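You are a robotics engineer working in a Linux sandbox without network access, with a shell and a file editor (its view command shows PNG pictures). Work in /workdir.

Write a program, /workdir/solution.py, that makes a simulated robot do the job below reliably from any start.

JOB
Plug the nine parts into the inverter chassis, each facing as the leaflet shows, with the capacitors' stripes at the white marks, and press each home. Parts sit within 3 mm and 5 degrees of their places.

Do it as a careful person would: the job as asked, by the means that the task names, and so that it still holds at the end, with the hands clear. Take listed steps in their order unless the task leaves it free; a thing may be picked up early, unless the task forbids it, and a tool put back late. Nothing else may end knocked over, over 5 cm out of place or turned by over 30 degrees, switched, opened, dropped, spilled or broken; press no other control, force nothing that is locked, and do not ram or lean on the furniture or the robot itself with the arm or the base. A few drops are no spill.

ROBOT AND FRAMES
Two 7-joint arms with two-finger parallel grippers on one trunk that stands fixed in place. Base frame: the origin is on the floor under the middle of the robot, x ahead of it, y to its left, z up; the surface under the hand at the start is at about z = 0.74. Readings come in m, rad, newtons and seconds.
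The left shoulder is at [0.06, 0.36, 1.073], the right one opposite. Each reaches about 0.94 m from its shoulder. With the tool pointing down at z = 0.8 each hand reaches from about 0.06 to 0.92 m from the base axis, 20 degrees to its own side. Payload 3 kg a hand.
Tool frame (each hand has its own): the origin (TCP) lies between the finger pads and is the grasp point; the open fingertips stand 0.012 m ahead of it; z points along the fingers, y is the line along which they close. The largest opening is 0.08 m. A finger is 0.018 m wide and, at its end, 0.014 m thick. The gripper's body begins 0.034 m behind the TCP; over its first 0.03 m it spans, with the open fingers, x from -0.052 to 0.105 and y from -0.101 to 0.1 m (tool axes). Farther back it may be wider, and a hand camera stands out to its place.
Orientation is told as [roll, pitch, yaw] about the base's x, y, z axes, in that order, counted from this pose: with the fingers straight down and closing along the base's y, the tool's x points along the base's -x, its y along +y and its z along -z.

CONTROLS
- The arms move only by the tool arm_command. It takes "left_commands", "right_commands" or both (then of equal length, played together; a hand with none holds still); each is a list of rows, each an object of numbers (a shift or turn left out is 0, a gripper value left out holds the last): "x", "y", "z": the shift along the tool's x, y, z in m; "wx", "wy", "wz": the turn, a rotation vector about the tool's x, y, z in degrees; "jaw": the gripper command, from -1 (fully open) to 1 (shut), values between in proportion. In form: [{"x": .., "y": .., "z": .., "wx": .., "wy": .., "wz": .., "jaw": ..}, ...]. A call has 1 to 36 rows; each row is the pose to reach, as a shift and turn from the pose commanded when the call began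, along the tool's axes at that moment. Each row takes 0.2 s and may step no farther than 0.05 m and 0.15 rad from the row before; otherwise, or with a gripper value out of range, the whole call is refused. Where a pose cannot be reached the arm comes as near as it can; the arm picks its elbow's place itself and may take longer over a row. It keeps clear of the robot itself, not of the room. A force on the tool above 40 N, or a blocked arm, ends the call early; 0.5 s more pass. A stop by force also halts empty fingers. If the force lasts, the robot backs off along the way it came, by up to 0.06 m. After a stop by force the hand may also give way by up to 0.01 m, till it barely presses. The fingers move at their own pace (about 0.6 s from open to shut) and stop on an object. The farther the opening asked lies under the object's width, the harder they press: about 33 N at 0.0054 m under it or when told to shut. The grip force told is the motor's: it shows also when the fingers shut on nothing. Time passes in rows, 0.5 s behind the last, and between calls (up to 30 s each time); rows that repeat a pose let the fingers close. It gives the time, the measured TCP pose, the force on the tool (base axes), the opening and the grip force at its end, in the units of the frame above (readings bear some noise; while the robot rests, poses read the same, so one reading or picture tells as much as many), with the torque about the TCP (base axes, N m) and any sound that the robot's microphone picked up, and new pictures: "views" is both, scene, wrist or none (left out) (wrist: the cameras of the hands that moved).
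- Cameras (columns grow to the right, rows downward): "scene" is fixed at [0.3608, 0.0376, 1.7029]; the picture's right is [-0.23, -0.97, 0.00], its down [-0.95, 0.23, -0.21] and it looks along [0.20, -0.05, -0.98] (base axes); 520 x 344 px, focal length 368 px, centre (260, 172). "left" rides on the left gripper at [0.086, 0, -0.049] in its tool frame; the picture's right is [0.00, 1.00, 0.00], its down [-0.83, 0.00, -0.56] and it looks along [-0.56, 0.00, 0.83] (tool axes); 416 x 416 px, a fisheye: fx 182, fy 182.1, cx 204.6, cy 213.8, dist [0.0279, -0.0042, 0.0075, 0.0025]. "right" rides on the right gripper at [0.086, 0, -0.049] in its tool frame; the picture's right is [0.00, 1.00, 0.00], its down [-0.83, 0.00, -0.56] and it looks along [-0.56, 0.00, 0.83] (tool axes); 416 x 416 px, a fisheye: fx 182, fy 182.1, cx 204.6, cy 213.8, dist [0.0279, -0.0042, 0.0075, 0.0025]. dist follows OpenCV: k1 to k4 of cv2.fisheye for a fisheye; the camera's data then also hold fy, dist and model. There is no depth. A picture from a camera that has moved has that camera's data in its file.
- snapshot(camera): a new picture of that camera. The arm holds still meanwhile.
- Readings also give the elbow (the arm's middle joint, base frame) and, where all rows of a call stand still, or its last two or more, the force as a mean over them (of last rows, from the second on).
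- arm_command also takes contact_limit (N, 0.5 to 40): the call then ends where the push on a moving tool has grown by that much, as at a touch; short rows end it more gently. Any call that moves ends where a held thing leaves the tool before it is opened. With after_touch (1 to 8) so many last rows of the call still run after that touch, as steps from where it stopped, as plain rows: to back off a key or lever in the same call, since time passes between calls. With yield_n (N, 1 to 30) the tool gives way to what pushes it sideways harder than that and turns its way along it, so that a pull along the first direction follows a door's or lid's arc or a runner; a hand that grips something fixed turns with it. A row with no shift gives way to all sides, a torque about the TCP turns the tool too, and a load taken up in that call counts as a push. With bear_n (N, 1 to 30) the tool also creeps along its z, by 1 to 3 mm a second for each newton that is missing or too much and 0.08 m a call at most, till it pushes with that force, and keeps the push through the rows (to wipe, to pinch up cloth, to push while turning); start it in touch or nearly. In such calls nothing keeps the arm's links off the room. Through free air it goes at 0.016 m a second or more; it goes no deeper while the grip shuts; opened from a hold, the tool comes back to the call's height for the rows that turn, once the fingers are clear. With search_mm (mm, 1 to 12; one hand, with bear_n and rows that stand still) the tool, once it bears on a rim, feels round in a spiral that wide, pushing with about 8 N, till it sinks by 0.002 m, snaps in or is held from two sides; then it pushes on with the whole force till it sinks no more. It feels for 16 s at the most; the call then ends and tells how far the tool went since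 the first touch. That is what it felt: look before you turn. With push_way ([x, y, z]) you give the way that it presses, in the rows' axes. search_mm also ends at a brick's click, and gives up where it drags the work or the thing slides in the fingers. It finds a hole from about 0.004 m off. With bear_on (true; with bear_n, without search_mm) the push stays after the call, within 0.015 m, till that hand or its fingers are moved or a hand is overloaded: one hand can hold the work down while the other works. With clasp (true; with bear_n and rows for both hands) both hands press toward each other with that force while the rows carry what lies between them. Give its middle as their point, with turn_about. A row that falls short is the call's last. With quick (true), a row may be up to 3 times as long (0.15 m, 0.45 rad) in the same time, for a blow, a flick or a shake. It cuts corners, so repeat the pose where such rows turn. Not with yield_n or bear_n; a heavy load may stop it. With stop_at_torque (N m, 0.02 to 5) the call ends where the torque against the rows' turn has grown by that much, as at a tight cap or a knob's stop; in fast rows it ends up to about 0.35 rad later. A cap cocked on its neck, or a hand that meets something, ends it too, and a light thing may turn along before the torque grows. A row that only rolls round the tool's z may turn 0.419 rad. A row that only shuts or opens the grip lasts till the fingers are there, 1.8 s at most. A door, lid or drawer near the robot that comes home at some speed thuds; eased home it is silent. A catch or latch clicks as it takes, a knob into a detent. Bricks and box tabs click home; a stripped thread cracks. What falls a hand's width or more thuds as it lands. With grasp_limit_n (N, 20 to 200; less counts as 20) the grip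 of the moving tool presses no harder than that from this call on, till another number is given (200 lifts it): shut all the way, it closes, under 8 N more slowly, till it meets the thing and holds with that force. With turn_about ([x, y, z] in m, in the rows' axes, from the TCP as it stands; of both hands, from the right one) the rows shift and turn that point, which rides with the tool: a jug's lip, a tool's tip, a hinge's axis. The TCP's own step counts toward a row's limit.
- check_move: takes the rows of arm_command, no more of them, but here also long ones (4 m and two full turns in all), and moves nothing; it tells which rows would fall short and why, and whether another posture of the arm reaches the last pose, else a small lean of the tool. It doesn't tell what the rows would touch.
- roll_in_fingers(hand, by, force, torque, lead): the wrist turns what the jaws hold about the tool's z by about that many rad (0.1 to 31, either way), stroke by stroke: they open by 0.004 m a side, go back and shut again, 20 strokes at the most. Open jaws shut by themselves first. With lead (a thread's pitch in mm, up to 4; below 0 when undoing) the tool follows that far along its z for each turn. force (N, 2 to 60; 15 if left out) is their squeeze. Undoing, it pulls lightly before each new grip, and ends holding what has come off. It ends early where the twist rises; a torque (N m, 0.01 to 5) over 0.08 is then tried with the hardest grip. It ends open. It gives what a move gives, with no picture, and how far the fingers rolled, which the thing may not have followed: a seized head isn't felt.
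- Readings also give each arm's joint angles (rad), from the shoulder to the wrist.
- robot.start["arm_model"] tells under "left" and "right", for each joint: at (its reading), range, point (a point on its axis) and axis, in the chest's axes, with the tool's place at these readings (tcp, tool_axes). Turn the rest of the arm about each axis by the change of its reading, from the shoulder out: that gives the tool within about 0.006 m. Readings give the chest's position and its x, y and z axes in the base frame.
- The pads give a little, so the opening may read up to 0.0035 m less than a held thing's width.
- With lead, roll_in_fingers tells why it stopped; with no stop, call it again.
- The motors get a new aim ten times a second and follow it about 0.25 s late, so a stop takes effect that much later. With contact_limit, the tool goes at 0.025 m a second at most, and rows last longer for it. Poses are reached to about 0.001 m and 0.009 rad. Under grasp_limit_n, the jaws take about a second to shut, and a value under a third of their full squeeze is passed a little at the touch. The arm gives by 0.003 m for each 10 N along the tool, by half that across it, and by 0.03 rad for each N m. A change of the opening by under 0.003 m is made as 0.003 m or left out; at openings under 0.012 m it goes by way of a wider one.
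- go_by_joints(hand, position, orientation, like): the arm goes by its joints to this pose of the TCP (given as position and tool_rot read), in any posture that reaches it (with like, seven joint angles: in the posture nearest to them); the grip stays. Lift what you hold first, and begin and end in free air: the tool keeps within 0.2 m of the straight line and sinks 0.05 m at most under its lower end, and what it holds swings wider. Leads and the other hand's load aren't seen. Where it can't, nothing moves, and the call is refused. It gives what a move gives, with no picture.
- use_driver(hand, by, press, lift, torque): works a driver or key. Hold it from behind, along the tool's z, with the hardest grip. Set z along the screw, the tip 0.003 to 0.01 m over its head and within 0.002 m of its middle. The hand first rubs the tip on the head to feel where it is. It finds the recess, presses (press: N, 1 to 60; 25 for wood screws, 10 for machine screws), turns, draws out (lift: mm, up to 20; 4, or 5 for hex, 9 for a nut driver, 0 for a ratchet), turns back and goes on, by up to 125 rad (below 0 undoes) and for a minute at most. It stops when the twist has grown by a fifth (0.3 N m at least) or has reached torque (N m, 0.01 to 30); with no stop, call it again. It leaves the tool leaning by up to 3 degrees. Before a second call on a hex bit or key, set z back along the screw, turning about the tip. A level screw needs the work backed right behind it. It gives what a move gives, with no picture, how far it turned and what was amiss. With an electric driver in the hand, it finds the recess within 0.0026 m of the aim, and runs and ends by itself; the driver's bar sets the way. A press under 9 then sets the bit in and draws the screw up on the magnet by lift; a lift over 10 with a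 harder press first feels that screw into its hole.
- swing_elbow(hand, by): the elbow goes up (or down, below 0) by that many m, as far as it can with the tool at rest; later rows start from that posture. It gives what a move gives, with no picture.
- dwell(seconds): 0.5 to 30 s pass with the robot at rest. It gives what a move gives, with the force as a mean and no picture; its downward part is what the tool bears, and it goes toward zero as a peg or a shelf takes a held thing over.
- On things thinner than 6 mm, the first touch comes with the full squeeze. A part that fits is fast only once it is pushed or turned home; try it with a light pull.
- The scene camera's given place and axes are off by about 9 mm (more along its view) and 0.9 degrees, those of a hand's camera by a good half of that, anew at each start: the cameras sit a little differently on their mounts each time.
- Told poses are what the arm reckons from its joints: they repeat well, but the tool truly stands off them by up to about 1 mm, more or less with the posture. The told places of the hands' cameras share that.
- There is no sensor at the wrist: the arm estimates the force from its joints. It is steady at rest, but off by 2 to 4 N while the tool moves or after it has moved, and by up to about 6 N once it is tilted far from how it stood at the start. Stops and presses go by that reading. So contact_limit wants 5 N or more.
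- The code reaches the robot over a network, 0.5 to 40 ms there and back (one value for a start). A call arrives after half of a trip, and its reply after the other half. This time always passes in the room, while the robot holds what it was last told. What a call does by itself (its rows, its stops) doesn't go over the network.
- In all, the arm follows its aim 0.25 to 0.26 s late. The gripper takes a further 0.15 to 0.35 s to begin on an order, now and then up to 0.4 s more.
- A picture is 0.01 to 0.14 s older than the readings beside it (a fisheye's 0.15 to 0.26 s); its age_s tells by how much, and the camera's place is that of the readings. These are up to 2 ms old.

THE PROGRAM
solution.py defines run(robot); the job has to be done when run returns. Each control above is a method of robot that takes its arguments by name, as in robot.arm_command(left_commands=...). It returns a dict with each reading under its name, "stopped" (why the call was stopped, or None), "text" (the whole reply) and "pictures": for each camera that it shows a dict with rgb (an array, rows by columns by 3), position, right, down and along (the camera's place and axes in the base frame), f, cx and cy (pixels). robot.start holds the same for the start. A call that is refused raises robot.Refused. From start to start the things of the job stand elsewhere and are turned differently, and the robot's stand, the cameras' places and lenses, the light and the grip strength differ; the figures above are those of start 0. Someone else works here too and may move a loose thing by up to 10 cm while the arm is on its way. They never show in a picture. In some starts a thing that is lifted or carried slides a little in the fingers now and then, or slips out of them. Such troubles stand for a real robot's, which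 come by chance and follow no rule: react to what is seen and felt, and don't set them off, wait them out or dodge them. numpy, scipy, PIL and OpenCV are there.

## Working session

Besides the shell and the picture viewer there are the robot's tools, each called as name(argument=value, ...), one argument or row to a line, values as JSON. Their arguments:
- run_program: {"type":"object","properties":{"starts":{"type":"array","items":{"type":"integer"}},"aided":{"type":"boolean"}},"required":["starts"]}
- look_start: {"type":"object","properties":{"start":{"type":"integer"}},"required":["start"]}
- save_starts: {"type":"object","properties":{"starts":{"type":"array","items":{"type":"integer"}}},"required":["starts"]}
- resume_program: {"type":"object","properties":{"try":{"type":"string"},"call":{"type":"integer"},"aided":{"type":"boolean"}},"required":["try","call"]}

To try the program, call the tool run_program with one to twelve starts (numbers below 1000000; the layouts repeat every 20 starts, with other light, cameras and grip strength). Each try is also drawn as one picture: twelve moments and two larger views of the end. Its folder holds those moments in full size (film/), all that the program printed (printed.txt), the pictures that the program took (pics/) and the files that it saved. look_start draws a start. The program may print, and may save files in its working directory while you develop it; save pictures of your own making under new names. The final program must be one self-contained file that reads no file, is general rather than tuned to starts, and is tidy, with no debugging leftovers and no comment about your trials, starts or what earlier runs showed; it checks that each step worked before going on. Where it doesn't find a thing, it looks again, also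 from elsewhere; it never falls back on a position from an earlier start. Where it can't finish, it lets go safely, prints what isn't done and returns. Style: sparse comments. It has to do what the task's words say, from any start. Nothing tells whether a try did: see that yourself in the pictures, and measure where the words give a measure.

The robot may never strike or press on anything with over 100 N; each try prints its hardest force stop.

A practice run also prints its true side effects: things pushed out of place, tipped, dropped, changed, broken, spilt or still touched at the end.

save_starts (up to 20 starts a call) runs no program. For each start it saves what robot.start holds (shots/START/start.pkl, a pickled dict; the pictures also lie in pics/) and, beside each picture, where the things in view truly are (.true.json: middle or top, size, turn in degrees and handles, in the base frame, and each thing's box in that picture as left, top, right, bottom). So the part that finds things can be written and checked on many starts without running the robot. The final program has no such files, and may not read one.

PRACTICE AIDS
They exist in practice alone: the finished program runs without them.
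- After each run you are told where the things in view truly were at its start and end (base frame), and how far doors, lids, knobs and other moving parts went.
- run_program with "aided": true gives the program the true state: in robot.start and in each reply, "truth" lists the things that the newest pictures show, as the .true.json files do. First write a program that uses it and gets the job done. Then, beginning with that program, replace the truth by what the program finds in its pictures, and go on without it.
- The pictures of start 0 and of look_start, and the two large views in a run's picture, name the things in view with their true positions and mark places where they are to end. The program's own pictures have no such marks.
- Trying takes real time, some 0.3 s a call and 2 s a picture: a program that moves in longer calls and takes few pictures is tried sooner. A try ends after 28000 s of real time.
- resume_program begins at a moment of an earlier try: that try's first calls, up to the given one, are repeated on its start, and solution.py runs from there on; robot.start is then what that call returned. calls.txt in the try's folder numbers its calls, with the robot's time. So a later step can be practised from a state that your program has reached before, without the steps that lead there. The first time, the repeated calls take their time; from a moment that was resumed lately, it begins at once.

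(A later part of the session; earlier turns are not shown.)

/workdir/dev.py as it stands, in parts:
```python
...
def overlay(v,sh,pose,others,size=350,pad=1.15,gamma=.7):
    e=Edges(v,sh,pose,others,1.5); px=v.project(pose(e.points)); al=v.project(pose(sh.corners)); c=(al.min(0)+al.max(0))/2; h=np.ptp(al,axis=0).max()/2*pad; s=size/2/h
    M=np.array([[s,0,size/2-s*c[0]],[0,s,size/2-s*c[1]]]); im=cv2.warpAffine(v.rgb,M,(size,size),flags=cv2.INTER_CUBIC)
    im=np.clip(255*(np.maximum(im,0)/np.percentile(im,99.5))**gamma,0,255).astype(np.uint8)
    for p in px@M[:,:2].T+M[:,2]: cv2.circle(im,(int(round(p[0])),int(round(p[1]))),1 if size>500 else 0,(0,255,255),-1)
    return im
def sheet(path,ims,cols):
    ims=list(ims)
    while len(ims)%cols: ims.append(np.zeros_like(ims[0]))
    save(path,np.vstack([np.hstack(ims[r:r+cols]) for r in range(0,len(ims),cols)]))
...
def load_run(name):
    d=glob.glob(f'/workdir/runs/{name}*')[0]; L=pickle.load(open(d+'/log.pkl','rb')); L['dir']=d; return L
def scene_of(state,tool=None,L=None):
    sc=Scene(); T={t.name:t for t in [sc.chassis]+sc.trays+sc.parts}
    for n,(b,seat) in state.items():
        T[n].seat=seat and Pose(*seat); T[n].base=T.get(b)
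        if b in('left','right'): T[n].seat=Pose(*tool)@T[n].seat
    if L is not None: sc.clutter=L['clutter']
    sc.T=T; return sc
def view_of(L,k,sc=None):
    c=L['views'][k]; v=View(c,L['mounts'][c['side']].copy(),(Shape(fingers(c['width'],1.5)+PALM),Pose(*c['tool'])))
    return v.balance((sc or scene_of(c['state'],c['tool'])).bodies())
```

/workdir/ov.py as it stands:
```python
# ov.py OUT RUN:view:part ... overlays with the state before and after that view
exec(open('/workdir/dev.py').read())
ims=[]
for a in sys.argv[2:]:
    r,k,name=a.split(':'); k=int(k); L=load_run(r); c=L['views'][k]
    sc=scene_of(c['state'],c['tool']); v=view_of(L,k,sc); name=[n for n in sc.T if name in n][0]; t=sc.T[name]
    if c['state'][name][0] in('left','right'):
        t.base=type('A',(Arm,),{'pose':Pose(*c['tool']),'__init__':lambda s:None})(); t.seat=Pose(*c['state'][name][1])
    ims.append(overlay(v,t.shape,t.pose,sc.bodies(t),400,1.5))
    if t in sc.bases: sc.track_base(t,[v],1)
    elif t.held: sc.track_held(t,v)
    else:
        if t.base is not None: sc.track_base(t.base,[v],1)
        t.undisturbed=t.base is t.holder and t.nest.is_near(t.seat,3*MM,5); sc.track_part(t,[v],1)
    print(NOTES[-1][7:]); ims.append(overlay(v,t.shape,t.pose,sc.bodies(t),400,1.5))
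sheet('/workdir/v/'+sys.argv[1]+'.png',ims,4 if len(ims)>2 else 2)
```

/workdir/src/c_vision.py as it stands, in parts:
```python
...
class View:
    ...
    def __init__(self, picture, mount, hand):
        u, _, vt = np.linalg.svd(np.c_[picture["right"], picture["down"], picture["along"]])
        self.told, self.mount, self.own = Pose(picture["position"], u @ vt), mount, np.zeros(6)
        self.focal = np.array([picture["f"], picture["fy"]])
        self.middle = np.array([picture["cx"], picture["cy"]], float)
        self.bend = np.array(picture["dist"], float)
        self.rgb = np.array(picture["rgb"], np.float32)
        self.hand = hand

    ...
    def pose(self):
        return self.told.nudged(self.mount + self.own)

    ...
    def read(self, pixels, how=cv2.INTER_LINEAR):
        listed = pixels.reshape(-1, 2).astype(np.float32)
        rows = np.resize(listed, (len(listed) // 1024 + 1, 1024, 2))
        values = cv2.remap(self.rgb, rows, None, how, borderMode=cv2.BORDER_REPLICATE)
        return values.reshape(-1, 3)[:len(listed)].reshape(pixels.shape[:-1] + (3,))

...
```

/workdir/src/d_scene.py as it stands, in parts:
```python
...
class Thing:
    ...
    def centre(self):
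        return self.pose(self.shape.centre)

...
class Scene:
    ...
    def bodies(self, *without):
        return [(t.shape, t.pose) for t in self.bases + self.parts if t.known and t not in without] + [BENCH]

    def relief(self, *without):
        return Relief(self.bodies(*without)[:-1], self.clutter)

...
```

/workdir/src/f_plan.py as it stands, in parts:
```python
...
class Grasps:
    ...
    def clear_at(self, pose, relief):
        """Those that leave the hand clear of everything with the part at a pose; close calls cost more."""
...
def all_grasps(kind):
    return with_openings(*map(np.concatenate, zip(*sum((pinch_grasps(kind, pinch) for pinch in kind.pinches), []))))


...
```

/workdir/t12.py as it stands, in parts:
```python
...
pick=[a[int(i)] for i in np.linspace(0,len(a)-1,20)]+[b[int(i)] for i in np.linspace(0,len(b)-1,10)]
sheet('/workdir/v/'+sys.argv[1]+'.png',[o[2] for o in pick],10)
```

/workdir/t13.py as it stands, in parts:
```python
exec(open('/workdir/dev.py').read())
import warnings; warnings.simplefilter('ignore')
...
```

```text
relay: there is no way to take it and bring it on
relay: there is no way to take it and bring it on
Not done: second driver card, relay

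start 65: the program ran to its end; ended at 675 s after 306 calls; force stops 0; side effects: none; picture: runs/017_start65/film.png
truly, at the start (base frame, m): inverter chassis middle [0.599, -0.072, 0.768], turned -90.0 degrees; link capacitor middle [0.64, 0.218, 0.772], turned -90.0 degrees; link capacitor middle [0.64, 0.142, 0.772], turned -90.0 degrees; green terminal block middle [0.581, 0.248, 0.759], turned 125.0 degrees; cartridge fuse middle [0.544, 0.15, 0.76], turned -90.0 degrees; yellow relay middle [0.659, -0.265, 0.767], turned -89.0 degrees; orange terminal block middle [0.66, -0.345, 0.761], turned -89.0 degrees; driver card middle [0.598, -0.266, 0.77], turned -89.0 degrees; driver card middle [0.6, -0.346, 0.77], turned -89.0 degrees; control module middle [0.517, -0.249, 0.757], turned -80.0 degrees; capacitor tray middle [0.59, 0.18, 0.749], turned -90.0 degrees; module tray middle [0.6, -0.306, 0.747], turned -89.0 degrees; green banana plug middle [0.772, 0.196, 0.751], turned -90.0 degrees; green banana plug middle [0.772, 0.236, 0.751], turned -90.0 degrees; black banana plug middle [0.772, 0.272, 0.751], turned -90.0 degrees; black banana plug middle [0.772, 0.312, 0.751], turned -90.0 degrees
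truly, at the end (base frame, m): inverter chassis middle [0.598, -0.073, 0.768], turned -90.0 degrees; link capacitor middle [0.645, -0.049, 0.806], turned -91.0 degrees; link capacitor middle [0.645, 0.009, 0.806], turned -92.0 degrees; green terminal block middle [0.547, 0.016, 0.795], turned -90.0 degrees; cartridge fuse middle [0.593, 0.0, 0.792], turned -90.0 degrees; yellow relay middle [0.646, -0.108, 0.802], turned -91.0 degrees; orange terminal block middle [0.646, -0.161, 0.795], turned -91.0 degrees; driver card middle [0.596, -0.08, 0.805], turned -91.0 degrees; driver card middle [0.595, -0.147, 0.805], turned -91.0 degrees; control module middle [0.548, -0.064, 0.793], turned -90.0 degrees; module tray middle [0.6, -0.306, 0.747], turned -89.0 degrees; grey t-shirt middle [0.709, 0.56, 0.769], its own corners (two of the hem, then the upper outer ends) [[0.613, 0.686, 0.745], [0.607, 0.482, 0.742], [0.684, 0.643, 0.759], [0.788, 0.611, 0.769]], the middle of its top edge [0.805, 0.636, 0.742], 21% lying open
fuse: sabotage
green terminal block: sabotage
green terminal block: the left arm stopped in row 9 (left hand): the held thing left the tool; the commanded pose is now the measured one
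control module: sabotage
All nine parts are home.

start 66: the program ran to its end; ended at 3011 s after 1089 calls; force stops 1, the hardest at 40 N; side effects: none; picture: runs/017_start66/film.png
truly, at the start (base frame, m): inverter chassis middle [0.638, 0.047, 0.768], turned -92.0 degrees; link capacitor middle [0.69, 0.318, 0.772], turned -90.0 degrees; link capacitor middle [0.69, 0.242, 0.772], turned -90.0 degrees; green terminal block middle [0.506, 0.235, 0.748], turned 80.0 degrees; cartridge fuse middle [0.594, 0.25, 0.76], turned -90.0 degrees; yellow relay middle [0.675, -0.145, 0.767], turned -85.0 degrees; orange terminal block middle [0.682, -0.225, 0.761], turned -85.0 degrees; driver card middle [0.615, -0.151, 0.77], turned -85.0 degrees; driver card middle [0.622, -0.23, 0.77], turned -85.0 degrees; control module middle [0.546, -0.243, 0.756], turned -74.0 degrees; module tray middle [0.619, -0.19, 0.747], turned -85.0 degrees; yellow banana plug middle [0.822, -0.256, 0.751], turned -90.0 degrees; blue banana plug middle [0.822, -0.292, 0.751], turned -90.0 degrees; capacitor tray middle [0.64, 0.28, 0.749], turned -90.0 degrees; yellow banana plug middle [0.822, -0.216, 0.751], turned -90.0 degrees; blue banana plug middle [0.822, -0.332, 0.751], turned -90.0 degrees
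truly, at the end (base frame, m): inverter chassis middle [0.638, 0.047, 0.768], turned -92.0 degrees; link capacitor middle [0.685, 0.07, 0.806], turned -92.0 degrees; link capacitor middle [0.687, 0.128, 0.806], turned -94.0 degrees; green terminal block middle [0.589, 0.138, 0.795], turned -93.0 degrees; cartridge fuse middle [0.635, 0.119, 0.792], turned -92.0 degrees; yellow relay middle [0.684, 0.012, 0.802], turned -92.0 degrees; orange terminal block middle [0.683, -0.042, 0.795], turned -91.0 degrees; driver card middle [0.432, 0.069, 0.746], turned 157.0 degrees; driver card middle [0.633, -0.026, 0.805], turned -92.0 degrees; control module middle [0.588, 0.057, 0.793], turned -93.0 degrees; capacitor tray middle [0.64, 0.28, 0.749], turned -90.0 degrees
s nest
first driver card: the module tray isn't where it was
first driver card: the module tray isn't where it was
first driver card: the module tray isn't where it was
first driver card: it doesn't go back in its nest
second driver card: it doesn't go back in its nest
second driver card: it doesn't go back in its nest
second driver card: it doesn't go back in its nest
second driver card: it doesn't go back in its nest
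second driver card: it doesn't go back in its nest
second driver card: it doesn't go back in its nest
second driver card: it doesn't go back in its nest
relay: it doesn't go back in its nest
relay: it doesn't go back in its nest
relay: it doesn't go back in its nest
relay: it doesn't go back in its nest
relay: it doesn't go back in its nest
relay: it doesn't go back in its nest
relay: it doesn't go back in its nest
first capacitor: it doesn't go back in its nest
first capacitor: it doesn't go back in its nest
first capacitor: it doesn't go back in its nest
first capacitor: it doesn't go back in its nest
first capacitor: it doesn't go back in its nest
first capacitor: the module tray isn't where it was
first capacitor: the module tray isn't where it was
second capacitor: the module tray isn't where it was
second capacitor: the module tray isn't where it was
second capacitor: the module tray isn't where it was
second capacitor: the module tray isn't where it was
second capacitor: the module tray isn't where it was
second capacitor: the module tray isn't where it was
second capacitor: the module tray isn't where it was
first driver card: the module tray isn't where it was
first driver card: it doesn't go back in its nest
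first driver card: it doesn't go back in its nest
first driver card: there is no way to take it and bring it on
first driver card: the first driver card isn't where it was
first driver card: the left arm doesn't reach its aim
first driver card: there is no way to take it and bring it on
first driver card: there is no way to take it and bring it on
second capacitor: sabotage
first driver card: there is no way to take it and bring it on
first driver card: there is no way to take it and bring it on
first driver card: there is no way to take it and bring it on
first driver card: there is no way to take it and bring it on
first driver card: there is no way to take it and bring it on
first driver card: there is no way to take it and bring it on
first driver card: there is no way to take it and bring it on
Not done: first driver card

start 67: the program ran to its end; ended at 933 s after 415 calls; force stops 0; side effects: none; picture: runs/017_start67/film.png
truly, at the start (base frame, m): inverter chassis middle [0.565, 0.142, 0.768], turned 66.0 degrees; link capacitor middle [0.64, 0.418, 0.772], turned -90.0 degrees; link capacitor middle [0.64, 0.342, 0.772], turned -90.0 degrees; green terminal block middle [0.583, 0.384, 0.759], turned -11.0 degrees; cartridge fuse middle [0.544, 0.35, 0.76], turned -90.0 degrees; yellow relay middle [0.653, -0.064, 0.767], turned -92.0 degrees; orange terminal block middle [0.65, -0.144, 0.761], turned -92.0 degrees; driver card middle [0.592, -0.062, 0.77], turned -92.0 degrees; driver card middle [0.59, -0.142, 0.77], turned -92.0 degrees; control module middle [0.512, -0.139, 0.757], turned 117.0 degrees; capacitor tray middle [0.59, 0.38, 0.749], turned -90.0 degrees; module tray middle [0.592, -0.102, 0.747], turned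 -92.0 degrees; green banana plug middle [0.772, 0.396, 0.751], turned -90.0 degrees; green banana plug middle [0.772, 0.436, 0.751], turned -90.0 degrees; black banana plug middle [0.772, 0.472, 0.751], turned -90.0 degrees; black banana plug middle [0.772, 0.512, 0.751], turned -90.0 degrees
truly, at the end (base frame, m): inverter chassis middle [0.625, 0.132, 0.768], turned 66.0 degrees; link capacitor middle [0.574, 0.128, 0.806], turned 67.0 degrees; link capacitor middle [0.55, 0.075, 0.806], turned 68.0 degrees; green terminal block middle [0.637, 0.03, 0.795], turned 66.0 degrees; cartridge fuse middle [0.602, 0.064, 0.792], turned 66.0 degrees; yellow relay middle [0.596, 0.182, 0.802], turned 66.0 degrees; orange terminal block middle [0.618, 0.232, 0.795], turned 66.0 degrees; driver card middle [0.631, 0.138, 0.805], turned 66.0 degrees; driver card middle [0.64, -0.107, 0.757], turned -106.0 degrees; control module middle [0.668, 0.104, 0.793], turned 66.0 degrees; capacitor tray middle [0.589, 0.38, 0.749], turned -90.0 degrees
second driver card: sabotage
second driver card: there is no way to take it and bring it on
second driver card: there is no way to take it and bring it on
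second driver card: there is no way to take it and bring it on
second driver card: there is no way to take it and bring it on
second driver card: there is no way to take it and bring it on
second driver card: there is no way to take it and bring it on
first capacitor: sabotage
second capacitor: sabotage
second driver card: there is no way to take it and bring it on
second driver card: there is no way to take it and bring it on
second driver card: there is no way to take it and bring it on
second driver card: there is no way to take it and bring it on
second driver card: there is no way to take it and bring it on
second driver card: there is no way to take it and bring it on
second driver card: there is no way to take it and bring it on
second driver card: there is no way to take it and bring it on
second driver card: there is no way to take it and bring it on
second driver card: there is no way to take it and bring it on
second driver card: there is no way to take it and bring it on
second driver card: there is no way to take it and bring it on
second driver card: there is no way to take it and bring it on
second driver card: there is no way to take it and bring it on
Not done: second driver card

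start 68: the program ran to its end; ended at 1017 s after 450 calls; force stops 0; side effects: none; picture: runs/017_start68/film.png
truly, at the start (base frame, m): inverter chassis middle [0.516, -0.011, 0.768], turned 124.0 degrees; link capacitor middle [0.64, 0.268, 0.772], turned -90.0 degrees; link capacitor middle [0.64, 0.192, 0.772], turned -90.0 degrees; green terminal block middle [0.544, 0.302, 0.756], turned -169.0 degrees; cartridge fuse middle [0.544, 0.2, 0.76], turned -90.0 degrees; yellow relay middle [0.65, -0.21, 0.767], turned -90.0 degrees; orange terminal block middle [0.65, -0.29, 0.761], turned -90.0 degrees; driver card middle [0.589, -0.21, 0.77], turned -90.0 degrees; driver card middle [0.589, -0.29, 0.77], turned -90.0 degrees; control module middle [0.554, -0.203, 0.757], turned -88.0 degrees; capacitor tray middle [0.59, 0.23, 0.749], turned -90.0 degrees; module tray middle [0.59, -0.25, 0.747], turned -90.0 degrees; green banana plug middle [0.772, 0.246, 0.751], turned -90.0 degrees; green banana plug middle [0.772, 0.286, 0.751], turned -90.0 degrees; black banana plug middle [0.772, 0.322, 0.751], turned -90.0 degrees; black banana plug middle [0.772, 0.362, 0.751], turned -90.0 degrees
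truly, at the end (base frame, m): inverter chassis middle [0.516, -0.011, 0.768], turned 123.0 degrees; link capacitor middle [0.491, -0.056, 0.806], turned 123.0 degrees; link capacitor middle [0.522, -0.105, 0.806], turned 124.0 degrees; green terminal block middle [0.608, -0.057, 0.795], turned 124.0 degrees; cartridge fuse middle [0.561, -0.068, 0.792], turned 123.0 degrees; yellow relay middle [0.458, -0.008, 0.802], turned 123.0 degrees; orange terminal block middle [0.428, 0.037, 0.795], turned 123.0 degrees; driver card middle [0.555, -0.305, 0.756], turned 140.0 degrees; driver card middle [0.478, 0.052, 0.805], turned 124.0 degrees; control module middle [0.562, 0.01, 0.793], turned 123.0 degrees; grey t-shirt middle [0.709, 0.61, 0.769], its own corners (two of the hem, then the upper outer ends) [[0.613, 0.736, 0.745], [0.607, 0.532, 0.742], [0.684, 0.693, 0.759], [0.788, 0.661, 0.769]], the middle of its top edge [0.805, 0.686, 0.742], 21% lying open; module tray middle [0.589, -0.251, 0.747], turned -90.0 degrees; capacitor tray middle [0.59, 0.23, 0.749], turned -90.0 degrees
green terminal block: sabotage
orange terminal block: sabotage
first driver card: sabotage
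first driver card: the right arm stopped in row 6 (right hand): the held thing left the tool; the commanded pose is now the measured one
first driver card: there is no way to take it and bring it on
first driver card: there is no way to take it and bring it on
first driver card: there is no way to take it and bring it on
first driver card: there is no way to take it and bring it on
first driver card: there is no way to take it and bring it on
first driver card: there is no way to take it and bring it on
first driver card: there is no way to take it and bring it on
first driver card: there is no way to take it and bring it on
first driver card: there is no way to take it and bring it on
first driver card: there is no way to take it and bring it on
first driver card: there is no way to take it and bring it on
first driver card: there is no way to take it and bring it on
first driver card: there is no way to take it and bring it on
first driver card: there is no way to take it and bring it on
first driver card: there is no way to take it and bring it on
first driver card: there is no way to take it and bring it on
first driver card: there is no way to take it and bring it on
first driver card: there is no way to take it and bring it on
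first driver card: there is no way to take it and bring it on
Not done: first driver card

start 69: the program ran to its end; ended at 712 s after 299 calls; force stops 0; side effects: none; picture: runs/017_start69/film.png
truly, at the start (base frame, m): inverter chassis middle [0.583, 0.09, 0.768], turned -162.0 degrees; link capacitor middle [0.74, 0.368, 0.772], turned -90.0 degrees; link capacitor middle [0.74, 0.292, 0.772], turned -90.0 degrees; green terminal block middle [0.693, 0.434, 0.754], turned 24.0 degrees; cartridge fuse middle [0.644, 0.3, 0.76], turned -90.0 degrees; yellow relay middle [0.748, -0.105, 0.767], turned -84.0 degrees; orange terminal block middle [0.757, -0.184, 0.761], turned -84.0 degrees; driver card middle [0.688, -0.112, 0.77], turned -84.0 degrees; driver card middle [0.696, -0.191, 0.77], turned -84.0 degrees; control module middle [0.588, -0.217, 0.752], turned 109.0 degrees; capacitor tray middle [0.69, 0.33, 0.749], turned -90.0 degrees; module tray middle [0.692, -0.151, 0.747], turned -84.0 degrees; yellow banana plug middle [0.872, -0.166, 0.751], turned -90.0 degrees; green banana plug middle [0.872, 0.346, 0.751], turned -90.0 degrees; green banana plug middle [0.872, 0.386, 0.751], turned -90.0 degrees; yellow banana plug middle [0.872, -0.206, 0.751], turned -90.0 degrees
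truly, at the end (base frame, m): inverter chassis middle [0.583, 0.09, 0.768], turned -162.0 degrees; link capacitor middle [0.621, 0.054, 0.806], turned -163.0 degrees; link capacitor middle [0.676, 0.072, 0.806], turned -163.0 degrees; green terminal block middle [0.651, 0.167, 0.795], turned -161.0 degrees; cartridge fuse middle [0.65, 0.118, 0.792], turned -162.0 degrees; yellow relay middle [0.566, 0.035, 0.802], turned -163.0 degrees; orange terminal block middle [0.515, 0.017, 0.795], turned -161.0 degrees; driver card middle [0.575, 0.09, 0.805], turned -161.0 degrees; driver card middle [0.513, 0.07, 0.805], turned -162.0 degrees; control module middle [0.575, 0.14, 0.793], turned -162.0 degrees; capacitor tray middle [0.689, 0.33, 0.749], turned -90.0 degrees
orange terminal block: sabotage
first driver card: sabotage
first capacitor: sabotage
first capacitor: the left arm stopped in row 5 (left hand): the held thing left the tool; the commanded pose is now the measured one
All nine parts are home.

start 70: the program ran to its end; ended at 632 s after 266 calls; force stops 0; side effects: none; picture: runs/017_start70/film.png
truly, at the start (base frame, m): inverter chassis middle [0.571, 0.142, 0.768], turned -17.0 degrees; link capacitor middle [0.632, 0.408, 0.772], turned -94.0 degrees; link capacitor middle [0.627, 0.332, 0.772], turned -94.0 degrees; green terminal block middle [0.51, 0.443, 0.759], turned 74.0 degrees; cartridge fuse middle [0.532, 0.347, 0.76], turned -94.0 degrees; yellow relay middle [0.65, -0.051, 0.767], turned -93.0 degrees; orange terminal block middle [0.646, -0.131, 0.761], turned -93.0 degrees; driver card middle [0.59, -0.048, 0.77], turned -93.0 degrees; driver card middle [0.586, -0.128, 0.77], turned -93.0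 degrees; control module middle [0.513, -0.037, 0.757], turned -48.0 degrees; capacitor tray middle [0.58, 0.374, 0.749], turned -94.0 degrees; module tray middle [0.588, -0.088, 0.747], turned -93.0 degrees; green banana plug middle [0.772, 0.436, 0.751], turned -90.0 degrees; green banana plug middle [0.772, 0.396, 0.751], turned -90.0 degrees; black banana plug middle [0.772, 0.472, 0.751], turned -90.0 degrees; black banana plug middle [0.772, 0.512, 0.751], turned -90.0 degrees
truly, at the end (base frame, m): inverter chassis middle [0.571, 0.142, 0.768], turned -17.0 degrees; link capacitor middle [0.561, 0.193, 0.806], turned -17.0 degrees; link capacitor middle [0.505, 0.209, 0.806], turned -17.0 degrees; green terminal block middle [0.472, 0.117, 0.795], turned -17.0 degrees; cartridge fuse middle [0.5, 0.157, 0.792], turned -17.0 degrees; yellow relay middle [0.617, 0.177, 0.802], turned -16.0 degrees; orange terminal block middle [0.669, 0.162, 0.795], turned -16.0 degrees; driver card middle [0.578, 0.137, 0.805], turned -17.0 degrees; driver card middle [0.641, 0.118, 0.805], turned -17.0 degrees; control module middle [0.548, 0.096, 0.793], turned -16.0 degrees; capacitor tray middle [0.579, 0.374, 0.749], turned -94.0 degrees
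fuse: sabotage
relay: sabotage
first capacitor: sabotage
first capacitor: the first capacitor isn't where it was
All nine parts are home.

start 72: the program ran to its end; ended at 1220 s after 560 calls; force stops 0; side effects: none; picture: runs/017_start72/film.png
truly, at the start (base frame, m): inverter chassis middle [0.488, 0.118, 0.768], turned -18.0 degrees; link capacitor middle [0.631, 0.419, 0.772], turned -88.0 degrees; link capacitor middle [0.633, 0.343, 0.772], turned -88.0 degrees; green terminal block middle [0.573, 0.502, 0.754], turned -150.0 degrees; cartridge fuse middle [0.537, 0.348, 0.76], turned -88.0 degrees; yellow relay middle [0.636, -0.064, 0.767], turned -91.0 degrees; orange terminal block middle [0.634, -0.144, 0.761], turned -91.0 degrees; driver card middle [0.576, -0.063, 0.77], turned -91.0 degrees; driver card middle [0.574, -0.143, 0.77], turned -91.0 degrees; control module middle [0.498, -0.15, 0.757], turned 59.0 degrees; capacitor tray middle [0.582, 0.379, 0.749], turned -88.0 degrees; green banana plug middle [0.772, 0.396, 0.751], turned -90.0 degrees; green banana plug middle [0.772, 0.436, 0.751], turned -90.0 degrees; black banana plug middle [0.772, 0.472, 0.751], turned -90.0 degrees; module tray middle [0.575, -0.103, 0.747], turned -91.0 degrees; black banana plug middle [0.772, 0.512, 0.751], turned -90.0 degrees
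truly, at the end (base frame, m): inverter chassis middle [0.488, 0.118, 0.768], turned -18.0 degrees; link capacitor middle [0.479, 0.169, 0.806], turned -19.0 degrees; link capacitor middle [0.424, 0.187, 0.806], turned -18.0 degrees; green terminal block middle [0.388, 0.095, 0.795], turned -18.0 degrees; cartridge fuse middle [0.418, 0.134, 0.792], turned -18.0 degrees; yellow relay middle [0.535, 0.153, 0.802], turned -18.0 degrees; orange terminal block middle [0.587, 0.137, 0.795], turned -18.0 degrees; driver card middle [0.599, -0.042, 0.756], turned -92.0 degrees; driver card middle [0.611, 0.018, 0.746], turned -44.0 degrees; control module middle [0.465, 0.073, 0.793], turned -18.0 degrees; capacitor tray middle [0.582, 0.379, 0.749], turned -88.0 degrees
 it and bring it on
first driver card: there is no way to take it and bring it on
first driver card: there is no way to take it and bring it on
first driver card: there is no way to take it and bring it on
first driver card: there is no way to take it and bring it on
second driver card: sabotage
second driver card: there is no way to take it and bring it on
second driver card: there is no way to take it and bring it on
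second driver card: there is no way to take it and bring it on
second driver card: there is no way to take it and bring it on
second driver card: there is no way to take it and bring it on
second driver card: there is no way to take it and bring it on
second capacitor: sabotage
first driver card: there is no way to take it and bring it on
first driver card: there is no way to take it and bring it on
first driver card: there is no way to take it and bring it on
first driver card: there is no way to take it and bring it on
first driver card: there is no way to take it and bring it on
first driver card: there is no way to take it and bring it on
first driver card: there is no way to take it and bring it on
second driver card: there is no way to take it and bring it on
second driver card: there is no way to take it and bring it on
second driver card: there is no way to take it and bring it on
second driver card: there is no way to take it and bring it on
second driver card: there is no way to take it and bring it on
second driver card: there is no way to take it and bring it on
second driver card: there is no way to take it and bring it on
first driver card: there is no way to take it and bring it on
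first driver card: there is no way to take it and bring it on
first driver card: there is no way to take it and bring it on
first driver card: there is no way to take it and bring it on
first driver card: there is no way to take it and bring it on
first driver card: there is no way to take it and bring it on
first driver card: there is no way to take it and bring it on
second driver card: there is no way to take it and bring it on
second driver card: there is no way to take it and bring it on
second driver card: there is no way to take it and bring it on
second driver card: there is no way to take it and bring it on
second driver card: there is no way to take it and bring it on
second driver card: there is no way to take it and bring it on
second driver card: there is no way to take it and bring it on
Not done: first driver card, second driver card

start 74: the program ran to its end; ended at 1238 s after 577 calls; force stops 0; side effects: none; picture: runs/017_start74/film.png
truly, at the start (base frame, m): inverter chassis middle [0.539, -0.057, 0.768], turned 71.0 degrees; link capacitor middle [0.69, 0.218, 0.772], turned -90.0 degrees; link capacitor middle [0.69, 0.142, 0.772], turned -90.0 degrees; green terminal block middle [0.635, 0.282, 0.754], turned -14.0 degrees; cartridge fuse middle [0.594, 0.15, 0.76], turned -90.0 degrees; yellow relay middle [0.7, -0.26, 0.767], turned -90.0 degrees; orange terminal block middle [0.7, -0.34, 0.761], turned -90.0 degrees; driver card middle [0.639, -0.26, 0.77], turned -90.0 degrees; driver card middle [0.639, -0.34, 0.77], turned -90.0 degrees; control module middle [0.56, -0.336, 0.757], turned 178.0 degrees; module tray middle [0.64, -0.3, 0.747], turned -90.0 degrees; capacitor tray middle [0.64, 0.18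, 0.749], turned -90.0 degrees; blue banana plug middle [0.822, -0.392, 0.751], turned -90.0 degrees; blue banana plug middle [0.822, -0.432, 0.751], turned -90.0 degrees; yellow banana plug middle [0.822, -0.356, 0.751], turned -90.0 degrees; white banana plug middle [0.822, -0.468, 0.751], turned -90.0 degrees
truly, at the end (base frame, m): inverter chassis middle [0.539, -0.057, 0.768], turned 71.0 degrees; link capacitor middle [0.488, -0.064, 0.806], turned 71.0 degrees; link capacitor middle [0.469, -0.119, 0.806], turned 71.0 degrees; green terminal block middle [0.528, -0.076, 0.79], turned 160.0 degrees; cartridge fuse middle [0.521, -0.127, 0.792], turned 71.0 degrees; yellow relay middle [0.505, -0.009, 0.802], turned 72.0 degrees; orange terminal block middle [0.522, 0.042, 0.795], turned 71.0 degrees; driver card middle [0.664, -0.237, 0.756], turned -92.0 degrees; driver card middle [0.566, 0.013, 0.805], turned 71.0 degrees; control module middle [0.584, -0.08, 0.793], turned 71.0 degrees; module tray middle [0.64, -0.301, 0.747], turned -90.0 degrees; grey t-shirt middle [0.759, 0.56, 0.769], its own corners (two of the hem, then the upper outer ends) [[0.663, 0.686, 0.745], [0.657, 0.482, 0.742], [0.734, 0.643, 0.759], [0.838, 0.611, 0.769]], the middle of its top edge [0.855, 0.636, 0.742], 21% lying open
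n terminal block: there is no way to take it and bring it on
green terminal block: there is no way to take it and bring it on
green terminal block: there is no way to take it and bring it on
green terminal block: there is no way to take it and bring it on
first driver card: sabotage
first driver card: there is no way to take it and bring it on
first driver card: there is no way to take it and bring it on
first driver card: there is no way to take it and bring it on
first driver card: there is no way to take it and bring it on
first driver card: there is no way to take it and bring it on
first driver card: there is no way to take it and bring it on
relay: sabotage
green terminal block: there is no way to take it and bring it on
green terminal block: there is no way to take it and bring it on
green terminal block: there is no way to take it and bring it on
green terminal block: there is no way to take it and bring it on
green terminal block: there is no way to take it and bring it on
green terminal block: there is no way to take it and bring it on
green terminal block: there is no way to take it and bring it on
first driver card: there is no way to take it and bring it on
first driver card: there is no way to take it and bring it on
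first driver card: there is no way to take it and bring it on
first driver card: there is no way to take it and bring it on
first driver card: there is no way to take it and bring it on
first driver card: there is no way to take it and bring it on
first driver card: there is no way to take it and bring it on
green terminal block: there is no way to take it and bring it on
green terminal block: there is no way to take it and bring it on
green terminal block: there is no way to take it and bring it on
green terminal block: there is no way to take it and bring it on
green terminal block: there is no way to take it and bring it on
green terminal block: there is no way to take it and bring it on
green terminal block: there is no way to take it and bring it on
first driver card: there is no way to take it and bring it on
first driver card: there is no way to take it and bring it on
first driver card: there is no way to take it and bring it on
first driver card: there is no way to take it and bring it on
first driver card: there is no way to take it and bring it on
first driver card: there is no way to take it and bring it on
first driver card: there is no way to take it and bring it on
Not done: green terminal block, first driver card
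```

```bash
cd /workdir; ls runs/016_start64; tail -c 600 runs/016_start64/printed.txt
```

```text
calls.txt
film
film.png
log.pkl
notes.txt
pics
printed.txt
solution.py
orange terminal block: sabotage
control module: sabotage
first capacitor: sabotage
All nine parts are home.
```

```bash
cd /workdir
cat > stuck.py <<'E'
# stuck.py OUT RUN:part ... closest view of the part where it lay at the end (or at view k)
exec(open('/workdir/dev.py').read())
ims=[]
for a in sys.argv[2:]:
    r,name,*kk=a.split(':'); L=load_run(r); st=L['views'][int(kk[0])]['state'] if kk else L['state']; sc=scene_of(st,(np.zeros(3),np.eye(3)),L); name=[n for n in sc.T if name in n][0]; t=sc.T[name]
    ks=[k for k,c in enumerate(L['views']) if c['state'][name][1] is not None and c['state'][name][0] not in('left','right') and scene_of(c['state'],c['tool']).T[name].known and np.linalg.norm(scene_of(c['state'],c['tool']).T[name].centre-t.centre)<0.008 and (not kk or k<=int(kk[0])+3)]
    k=min(ks,key=lambda k:np.linalg.norm(L['views'][k]['position']-t.centre)); v=view_of(L,k)
    print(a,k,'centre',t.centre.round(3),'base',getattr(t.base,'name',None),'axes z',t.pose.R[2].round(2),'n',len(all_grasps(t.kind).clear_at(t.pose,sc.relief(t))))
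    im=overlay(v,t.shape,t.pose,sc.bodies(t),400,2.6); cv2.putText(im,a[4:],(4,16),0,.5,(255,255,0),1); ims.append(im)
sheet('/workdir/v/'+sys.argv[1]+'.png',ims,4)
E
OMP_NUM_THREADS=1 python3 stuck.py a 017_start61:relay "017_start63:second driver" 017_start63:relay "017_start66:first driver" "017_start67:second driver" "017_start68:first driver" "017_start72:first driver" "017_start72:second driver" 017_start74:green "017_start74:first driver"
```

```text
017_start61:relay 86 centre [0.663 0.157 0.806] base chassis axes z [-0.68  0.6  -0.42] n 0
017_start63:second driver 86 centre [ 0.636 -0.061  0.792] base chassis axes z [-0.02 -1.    0.09] n 0
017_start63:relay 86 centre [ 0.727 -0.202  0.764] base module tray axes z [ 0.03 -1.   -0.07] n 12115
017_start66:first driver 277 centre [0.433 0.069 0.746] base None axes z [ 0.   -1.    0.02] n 0
017_start67:second driver 45 centre [ 0.639 -0.106  0.757] base module tray axes z [ 0.25 -0.96  0.07] n 0
017_start68:first driver 68 centre [ 0.554 -0.306  0.755] base module tray axes z [-0.13 -0.99 -0.1 ] n 0
017_start72:first driver 67 centre [ 0.599 -0.041  0.757] base module tray axes z [ 0.02 -0.97 -0.23] n 0
017_start72:second driver 86 centre [0.61  0.018 0.746] base None axes z [ 0.01 -1.    0.02] n 0
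017_start74:green 92 centre [ 0.528 -0.077  0.791] base chassis axes z [ 0.   -0.98 -0.18] n 0
017_start74:first driver 93 centre [ 0.663 -0.237  0.757] base module tray axes z [ 0.02 -0.98 -0.2 ] n 0
```

View /workdir/v/a.png

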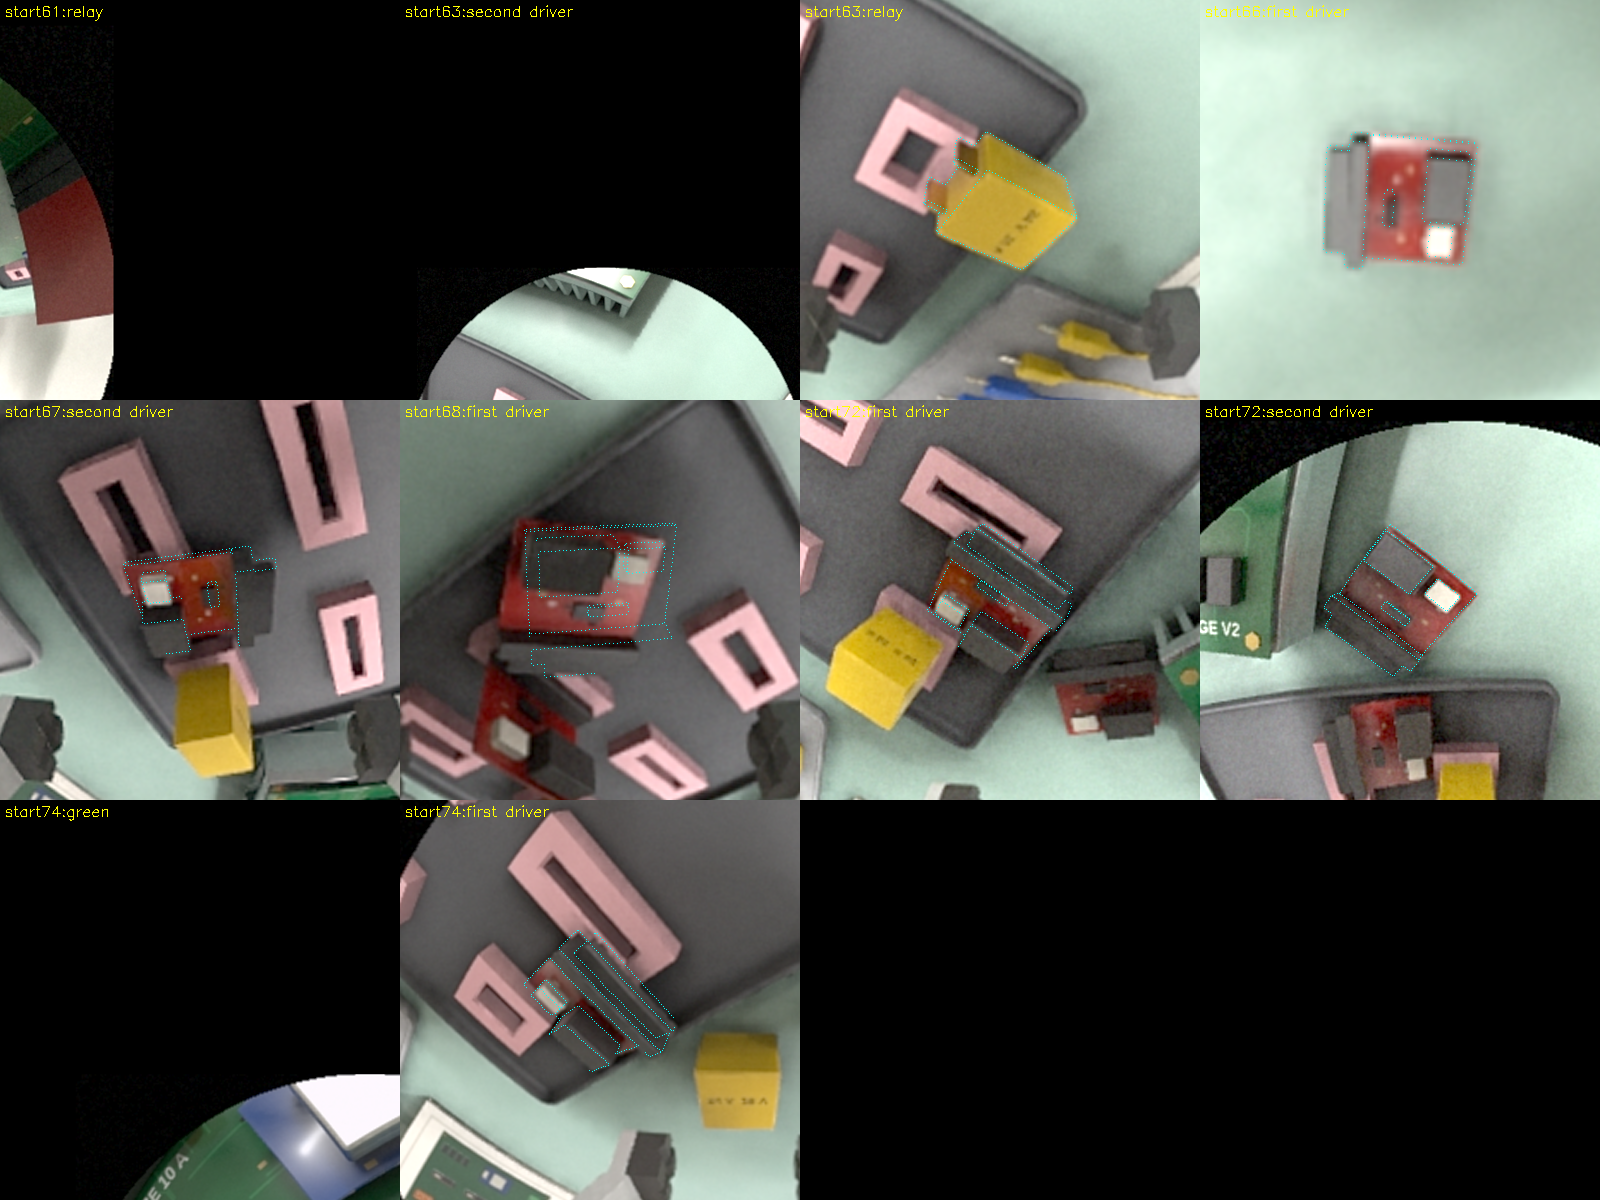

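```bash
cd /workdir && sed -i 's|k=min(ks,key=lambda k:np.linalg.norm(L\[.views.\]\[k\]\[.position.\]-t.centre))|k=min(ks,key=lambda k:np.linalg.norm(L["views"][k]["position"]-t.centre)+max(0,.8-unit(t.centre-L["views"][k]["position"])@L["views"][k]["along"]))|' stuck.py && OMP_NUM_THREADS=1 python3 stuck.py a 017_start61:relay "017_start63:second driver" 017_start74:green "017_start68:first driver" ; grep -n "relay" -A1 runs/017_start63/notes.txt | grep -v match | sed -n 8,22p | cut -c1-330; python3 brief.py 017_start66 | sed -n 1,32p | cut -c1-200
```

```text
017_start61:relay 57 centre [0.663 0.157 0.806] base chassis axes z [-0.68  0.6  -0.42] n 0
017_start63:second driver 61 centre [ 0.636 -0.061  0.792] base chassis axes z [-0.02 -1.    0.09] n 0
017_start74:green 98 centre [ 0.528 -0.077  0.791] base chassis axes z [ 0.   -0.98 -0.18] n 0
017_start68:first driver 68 centre [ 0.554 -0.306  0.755] base module tray axes z [-0.13 -0.99 -0.1 ] n 0
173-  80.4 v80 grip 28.60 [-0.2 0.2 0.1 | 0.01 0.05 -0.11] [0.7, 0.4, 1.0]
174:  80.5 v80 EVENT sabotage relay 0.00 [0.6961, -0.2068, 0.8652]
175:  80.5 v80 TROUBLE relay sabotage
176:  80.5 v80 EVENT dropped relay [0.6693, -0.1539, 0.8661]
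177-  81.2 v83 track chassis 0.66 0.44 [0.2 0.6 0.0 | -0.12 0.05 0.02] 
--
179:  81.8 v83 seeds relay [[0.6693, -0.1539, 0.8661], [0.734, -0.202, 0.7535], [0.806, -0.294, 0.7684], [0.814, -0.266, 0.768], [0.258, -0.646, 0.768]]
186:  86.0 v86 track relay 0.81 1.00 [-0.0 0.0 0.0 | 0.02 0.01 -0.01] 
187:  86.0 v86 ink relay -1 0.19 505.05
188:  86.0 v86 ink relay -1 0.20 378.31
189:  86.0 v86 ink relay -1 0.16 394.18
190:  86.0 v86 found relay [0.7272, -0.2023, 0.765] -92.50 94.25
191:  88.6 v86 plan relay right 21.84 [0.0, -0.0066, 0.0285] 34.26 60.00 28.50 38.50 None [0.402, -0.254, 0.74] 0.00
192-  88.6 v86 check 25 right hand would fall short: row 10, 11, 12 (row 10: the arm is stretched; short by 0.004 m and 0.419 rad; another posture of the arm reaches the last pose)
193:  88.6 v86 plan relay right 21.91 [0.0, -0.0066, 0.0285] 34.26 60.00 28.50 38.50 None [0.402, -0.254, 0.74] 0.00
== 017_start66 v300 end None
v20 found green terminal block [0.5071, 0.2352, 0.7487] 80.08 90.35
v23 found control module [0.546, -0.2429, 0.7568] -74.02 42.16
v26 plan green terminal block right 15.74 [0.0, -0.0079, 0.0303] 50.35 40.00 22.00 32.00 None [0.418, 0.106, 0.74] 0.00
v33 EVENT sabotage orange terminal block 0.00 [0.6819, -0.2202, 0.822]
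v33 TROUBLE orange terminal block sabotage
v33 EVENT dropped orange terminal block [0.6828, -0.1617, 0.8216]
v39 found orange terminal block [0.7062, -0.2029, 0.7562] -84.24 60.78
v39 plan orange terminal block right 10.28 [0.0, -0.0075, 0.0266] 30.79 30.02 32.20 42.20 chassis [0.6827, -0.0419, 0.7815] 0.06
v46 EVENT sabotage first driver card 0.23 [0.6204, -0.1006, 0.8294]
v46 TROUBLE first driver card sabotage
v46 EVENT dropped first driver card [0.6256, -0.0438, 0.8292]
v52 found first driver card [0.6025, -0.1041, 0.7516] -178.72 102.57
v52 plan first driver card right 53.81 [0.0, 0.009, 0.0382] 2.71 2.71 43.70 53.70 None [0.438, -0.0091, 0.7557] 102.57
v55 track first driver card 0.55 0.91 [0.9 -2.2 -10.5 | -8.21 -2.34 -0.35] other
v55 TROUBLE first driver card the first driver card isn't where it was
v58 track first driver card 0.53 0.89 [0.1 -4.5 -5.5 | 2.67 0.52 -0.47] other
v58 plan first driver card left 26.31 [0.0, 0.0091, 0.029] 12.40 2.60 43.70 53.70 None [0.4384, 0.0258, 0.7446] 87.40
v59 track first driver card 0.62 0.98 [0.9 -1.5 -8.2 | -6.88 -0.61 0.73] other
v59 plan first driver card right 21.06 [0.0, 0.008, 0.0253] 55.44 39.93 43.70 53.70 chassis [0.635, 0.0398, 0.7812] 0.10
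v59 check 16 right hand would fall short: row 15, 16 (row 15: the arm is stretched; short by 0.014 m and 0.105 rad; no clear posture reaches the last pose from here; it does with the 
v59 plan first driver card right 24.99 [0.0, 0.0082, 0.0451] 50.44 45.16 43.70 53.70 module tray [0.6144, -0.1505, 0.7475] 0.16
v60 track first driver card 0.65 0.97 [0.2 0.1 3.5 | -0.43 0.07 0.13] other
v61 press 9 464.00 None [0.2, 1.5, 0.3] stopped in row 6 (right hand): it sank and bears again, or is held from two sides; the commanded pose is now the measured one
v61 plug first driver card False [0.5 4.8 -5.9 | -1.55 -0.23 1.60]
v62 track module tray 0.35 0.86 [1.2 1.0 -0.4 | -0.17 -0.06 1.30] 
v62 held first driver card 0.79 [5.2 -0.3 0.3 | 0.37 -2.29 -0.50] 0.59 [0.2 -1.2 -0.5 | -0.12 -0.20 0.12] [0.59, 0.6, 0.79, 0.28, 0.12, 0.29]
v63 track module tray 0.65 1.00 [-1.2 -16.7 -0.0 | 0.00 -0.25 -0.25] other
v64 press 9 478.40 None [0.7, 0.9, 1.8] stopped in row 6 (right hand): it sank and bears again, or is held from two sides; the commanded pose is now the measured one
v64 plug first driver card False [0.2 1.8 -24.1 | -0.64 -0.77 0.63]
v65 track module tray 0.50 1.00 [-0.5 -1.4 0.7 | 0.04 -0.20 -0.43] 
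v65 press 9 501.90 None [-1.1, 3.1, 10.2] None
```

View /workdir/v/a.png

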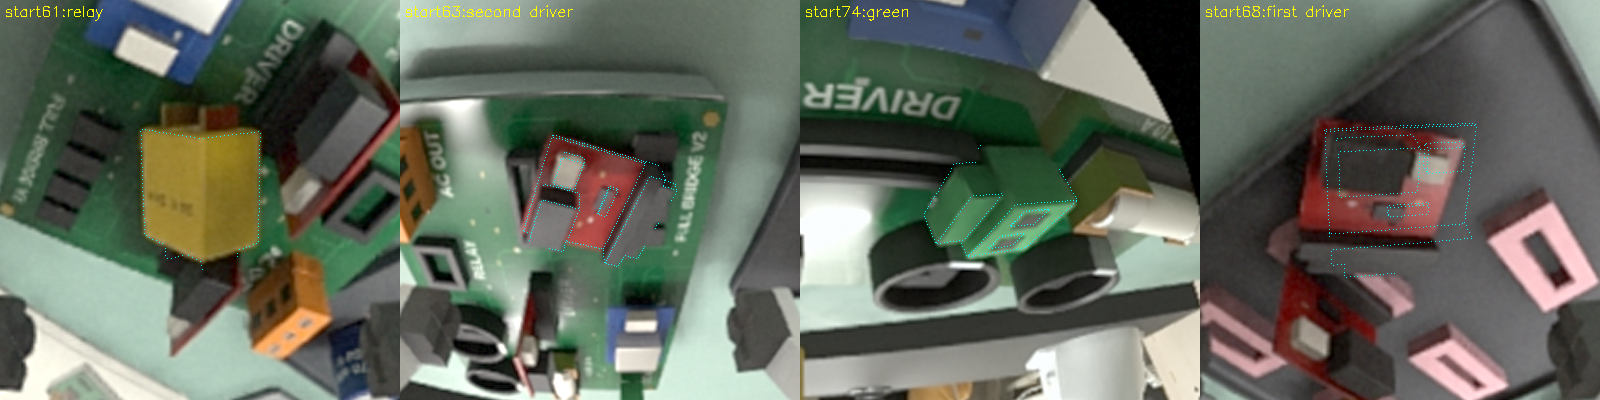

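```bash
cd /workdir && OMP_NUM_THREADS=1 python3 ov.py a "017_start66:53:first driver" "017_start66:55:first driver" "017_start66:59:first driver" "017_start66:60:first driver" "017_start66:61:first driver" "017_start66:62:first driver" && grep -n "v5[3-9] \|v6[0-2] " runs/017_start66/notes.txt | grep -v "match\|check" | cut -c1-200
```

```text
v-1 track first driver card 0.74 0.99 [-0.4 0.1 0.1 | 2.20 0.83 0.24] 
v-1 track first driver card 0.55 0.91 [0.9 -2.2 -10.5 | -8.21 -2.34 -0.35] other
v-1 track first driver card 0.62 0.98 [0.9 -1.5 -8.2 | -6.88 -0.61 0.73] other
v-1 track first driver card 0.65 0.97 [0.2 0.1 3.5 | -0.43 0.07 0.13] other
v-1 held first driver card 0.84 [-0.8 -1.9 0.5 | -0.38 0.43 0.40] 0.84 [-0.8 -1.9 0.5 | -0.38 0.43 0.40] [0.84, 0.52, -0.05, 0.08, 0.53, 0.72]
v-1 held first driver card 0.60 [2.9 -1.1 -0.4 | -0.53 -1.60 0.63] 0.59 [0.2 -1.1 -0.5 | -0.12 -0.19 0.12] [0.59, 0.6, 0.2, 0.26, 0.11, 0.44]
126:  51.3 v53 track module tray 0.77 1.00 [-0.1 -0.4 0.4 | -0.16 0.04 -0.01] 
127:  51.5 v53 track first driver card 0.74 0.99 [-0.4 0.1 0.1 | 2.20 0.83 0.24] 
128:  51.5 v53 grip 42.90 [0.1 -0.1 0.4 | -0.01 -0.11 0.13] [-0.1, -0.1, 1.3]
129:  51.7 v54 held first driver card 0.82 [-0.4 -0.3 -0.9 | -0.45 -0.94 0.34] 0.82 [-0.4 -0.3 -0.9 | -0.45 -0.94 0.34] [0.82, 0.44, 0.4, 0.16, 0.4, 0.19]
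130:  52.0 v55 track first driver card 0.55 0.91 [0.9 -2.2 -10.5 | -8.21 -2.34 -0.35] other
131:  52.0 v55 TROUBLE first driver card the first driver card isn't where it was
132:  52.5 v58 track first driver card 0.53 0.89 [0.1 -4.5 -5.5 | 2.67 0.52 -0.47] other
133:  53.6 v58 plan first driver card left 26.31 [0.0, 0.0091, 0.029] 12.40 2.60 43.70 53.70 None [0.4384, 0.0258, 0.7446] 87.40
135:  53.8 v59 track first driver card 0.62 0.98 [0.9 -1.5 -8.2 | -6.88 -0.61 0.73] other
136:  55.1 v59 plan first driver card right 21.06 [0.0, 0.008, 0.0253] 55.44 39.93 43.70 53.70 chassis [0.635, 0.0398, 0.7812] 0.10
138:  55.1 v59 plan first driver card right 24.99 [0.0, 0.0082, 0.0451] 50.44 45.16 43.70 53.70 module tray [0.6144, -0.1505, 0.7475] 0.16
140:  55.3 v60 track first driver card 0.65 0.97 [0.2 0.1 3.5 | -0.43 0.07 0.13] other
141:  55.3 v60 grip 42.90 [-0.3 -0.1 0.3 | 0.12 0.19 -0.18] [2.1, -1.9, 1.7]
142:  55.5 v61 track module tray 0.72 1.00 [0.3 -0.3 0.1 | -0.01 -0.27 -0.02] 
143:  55.8 v61 held first driver card 0.82 [-0.8 -1.9 0.5 | -0.38 0.43 0.40] 0.82 [-0.8 -1.9 0.5 | -0.38 0.43 0.40] [0.82, 0.74, 0.72, 0.05, 0.5, 0.7]
144:  55.8 v61 press 9 464.00 None [0.2, 1.5, 0.3] stopped in row 6 (right hand): it sank and bears again, or is held from two sides; the commanded pose is now the measured one
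145:  55.8 v61 plug first driver card False [0.5 4.8 -5.9 | -1.55 -0.23 1.60]
146:  56.1 v62 track module tray 0.35 0.86 [1.2 1.0 -0.4 | -0.17 -0.06 1.30] 
147:  56.3 v62 held first driver card 0.79 [5.2 -0.3 0.3 | 0.37 -2.29 -0.50] 0.59 [0.2 -1.2 -0.5 | -0.12 -0.20 0.12] [0.59, 0.6, 0.79, 0.28, 0.12, 0.29]
```

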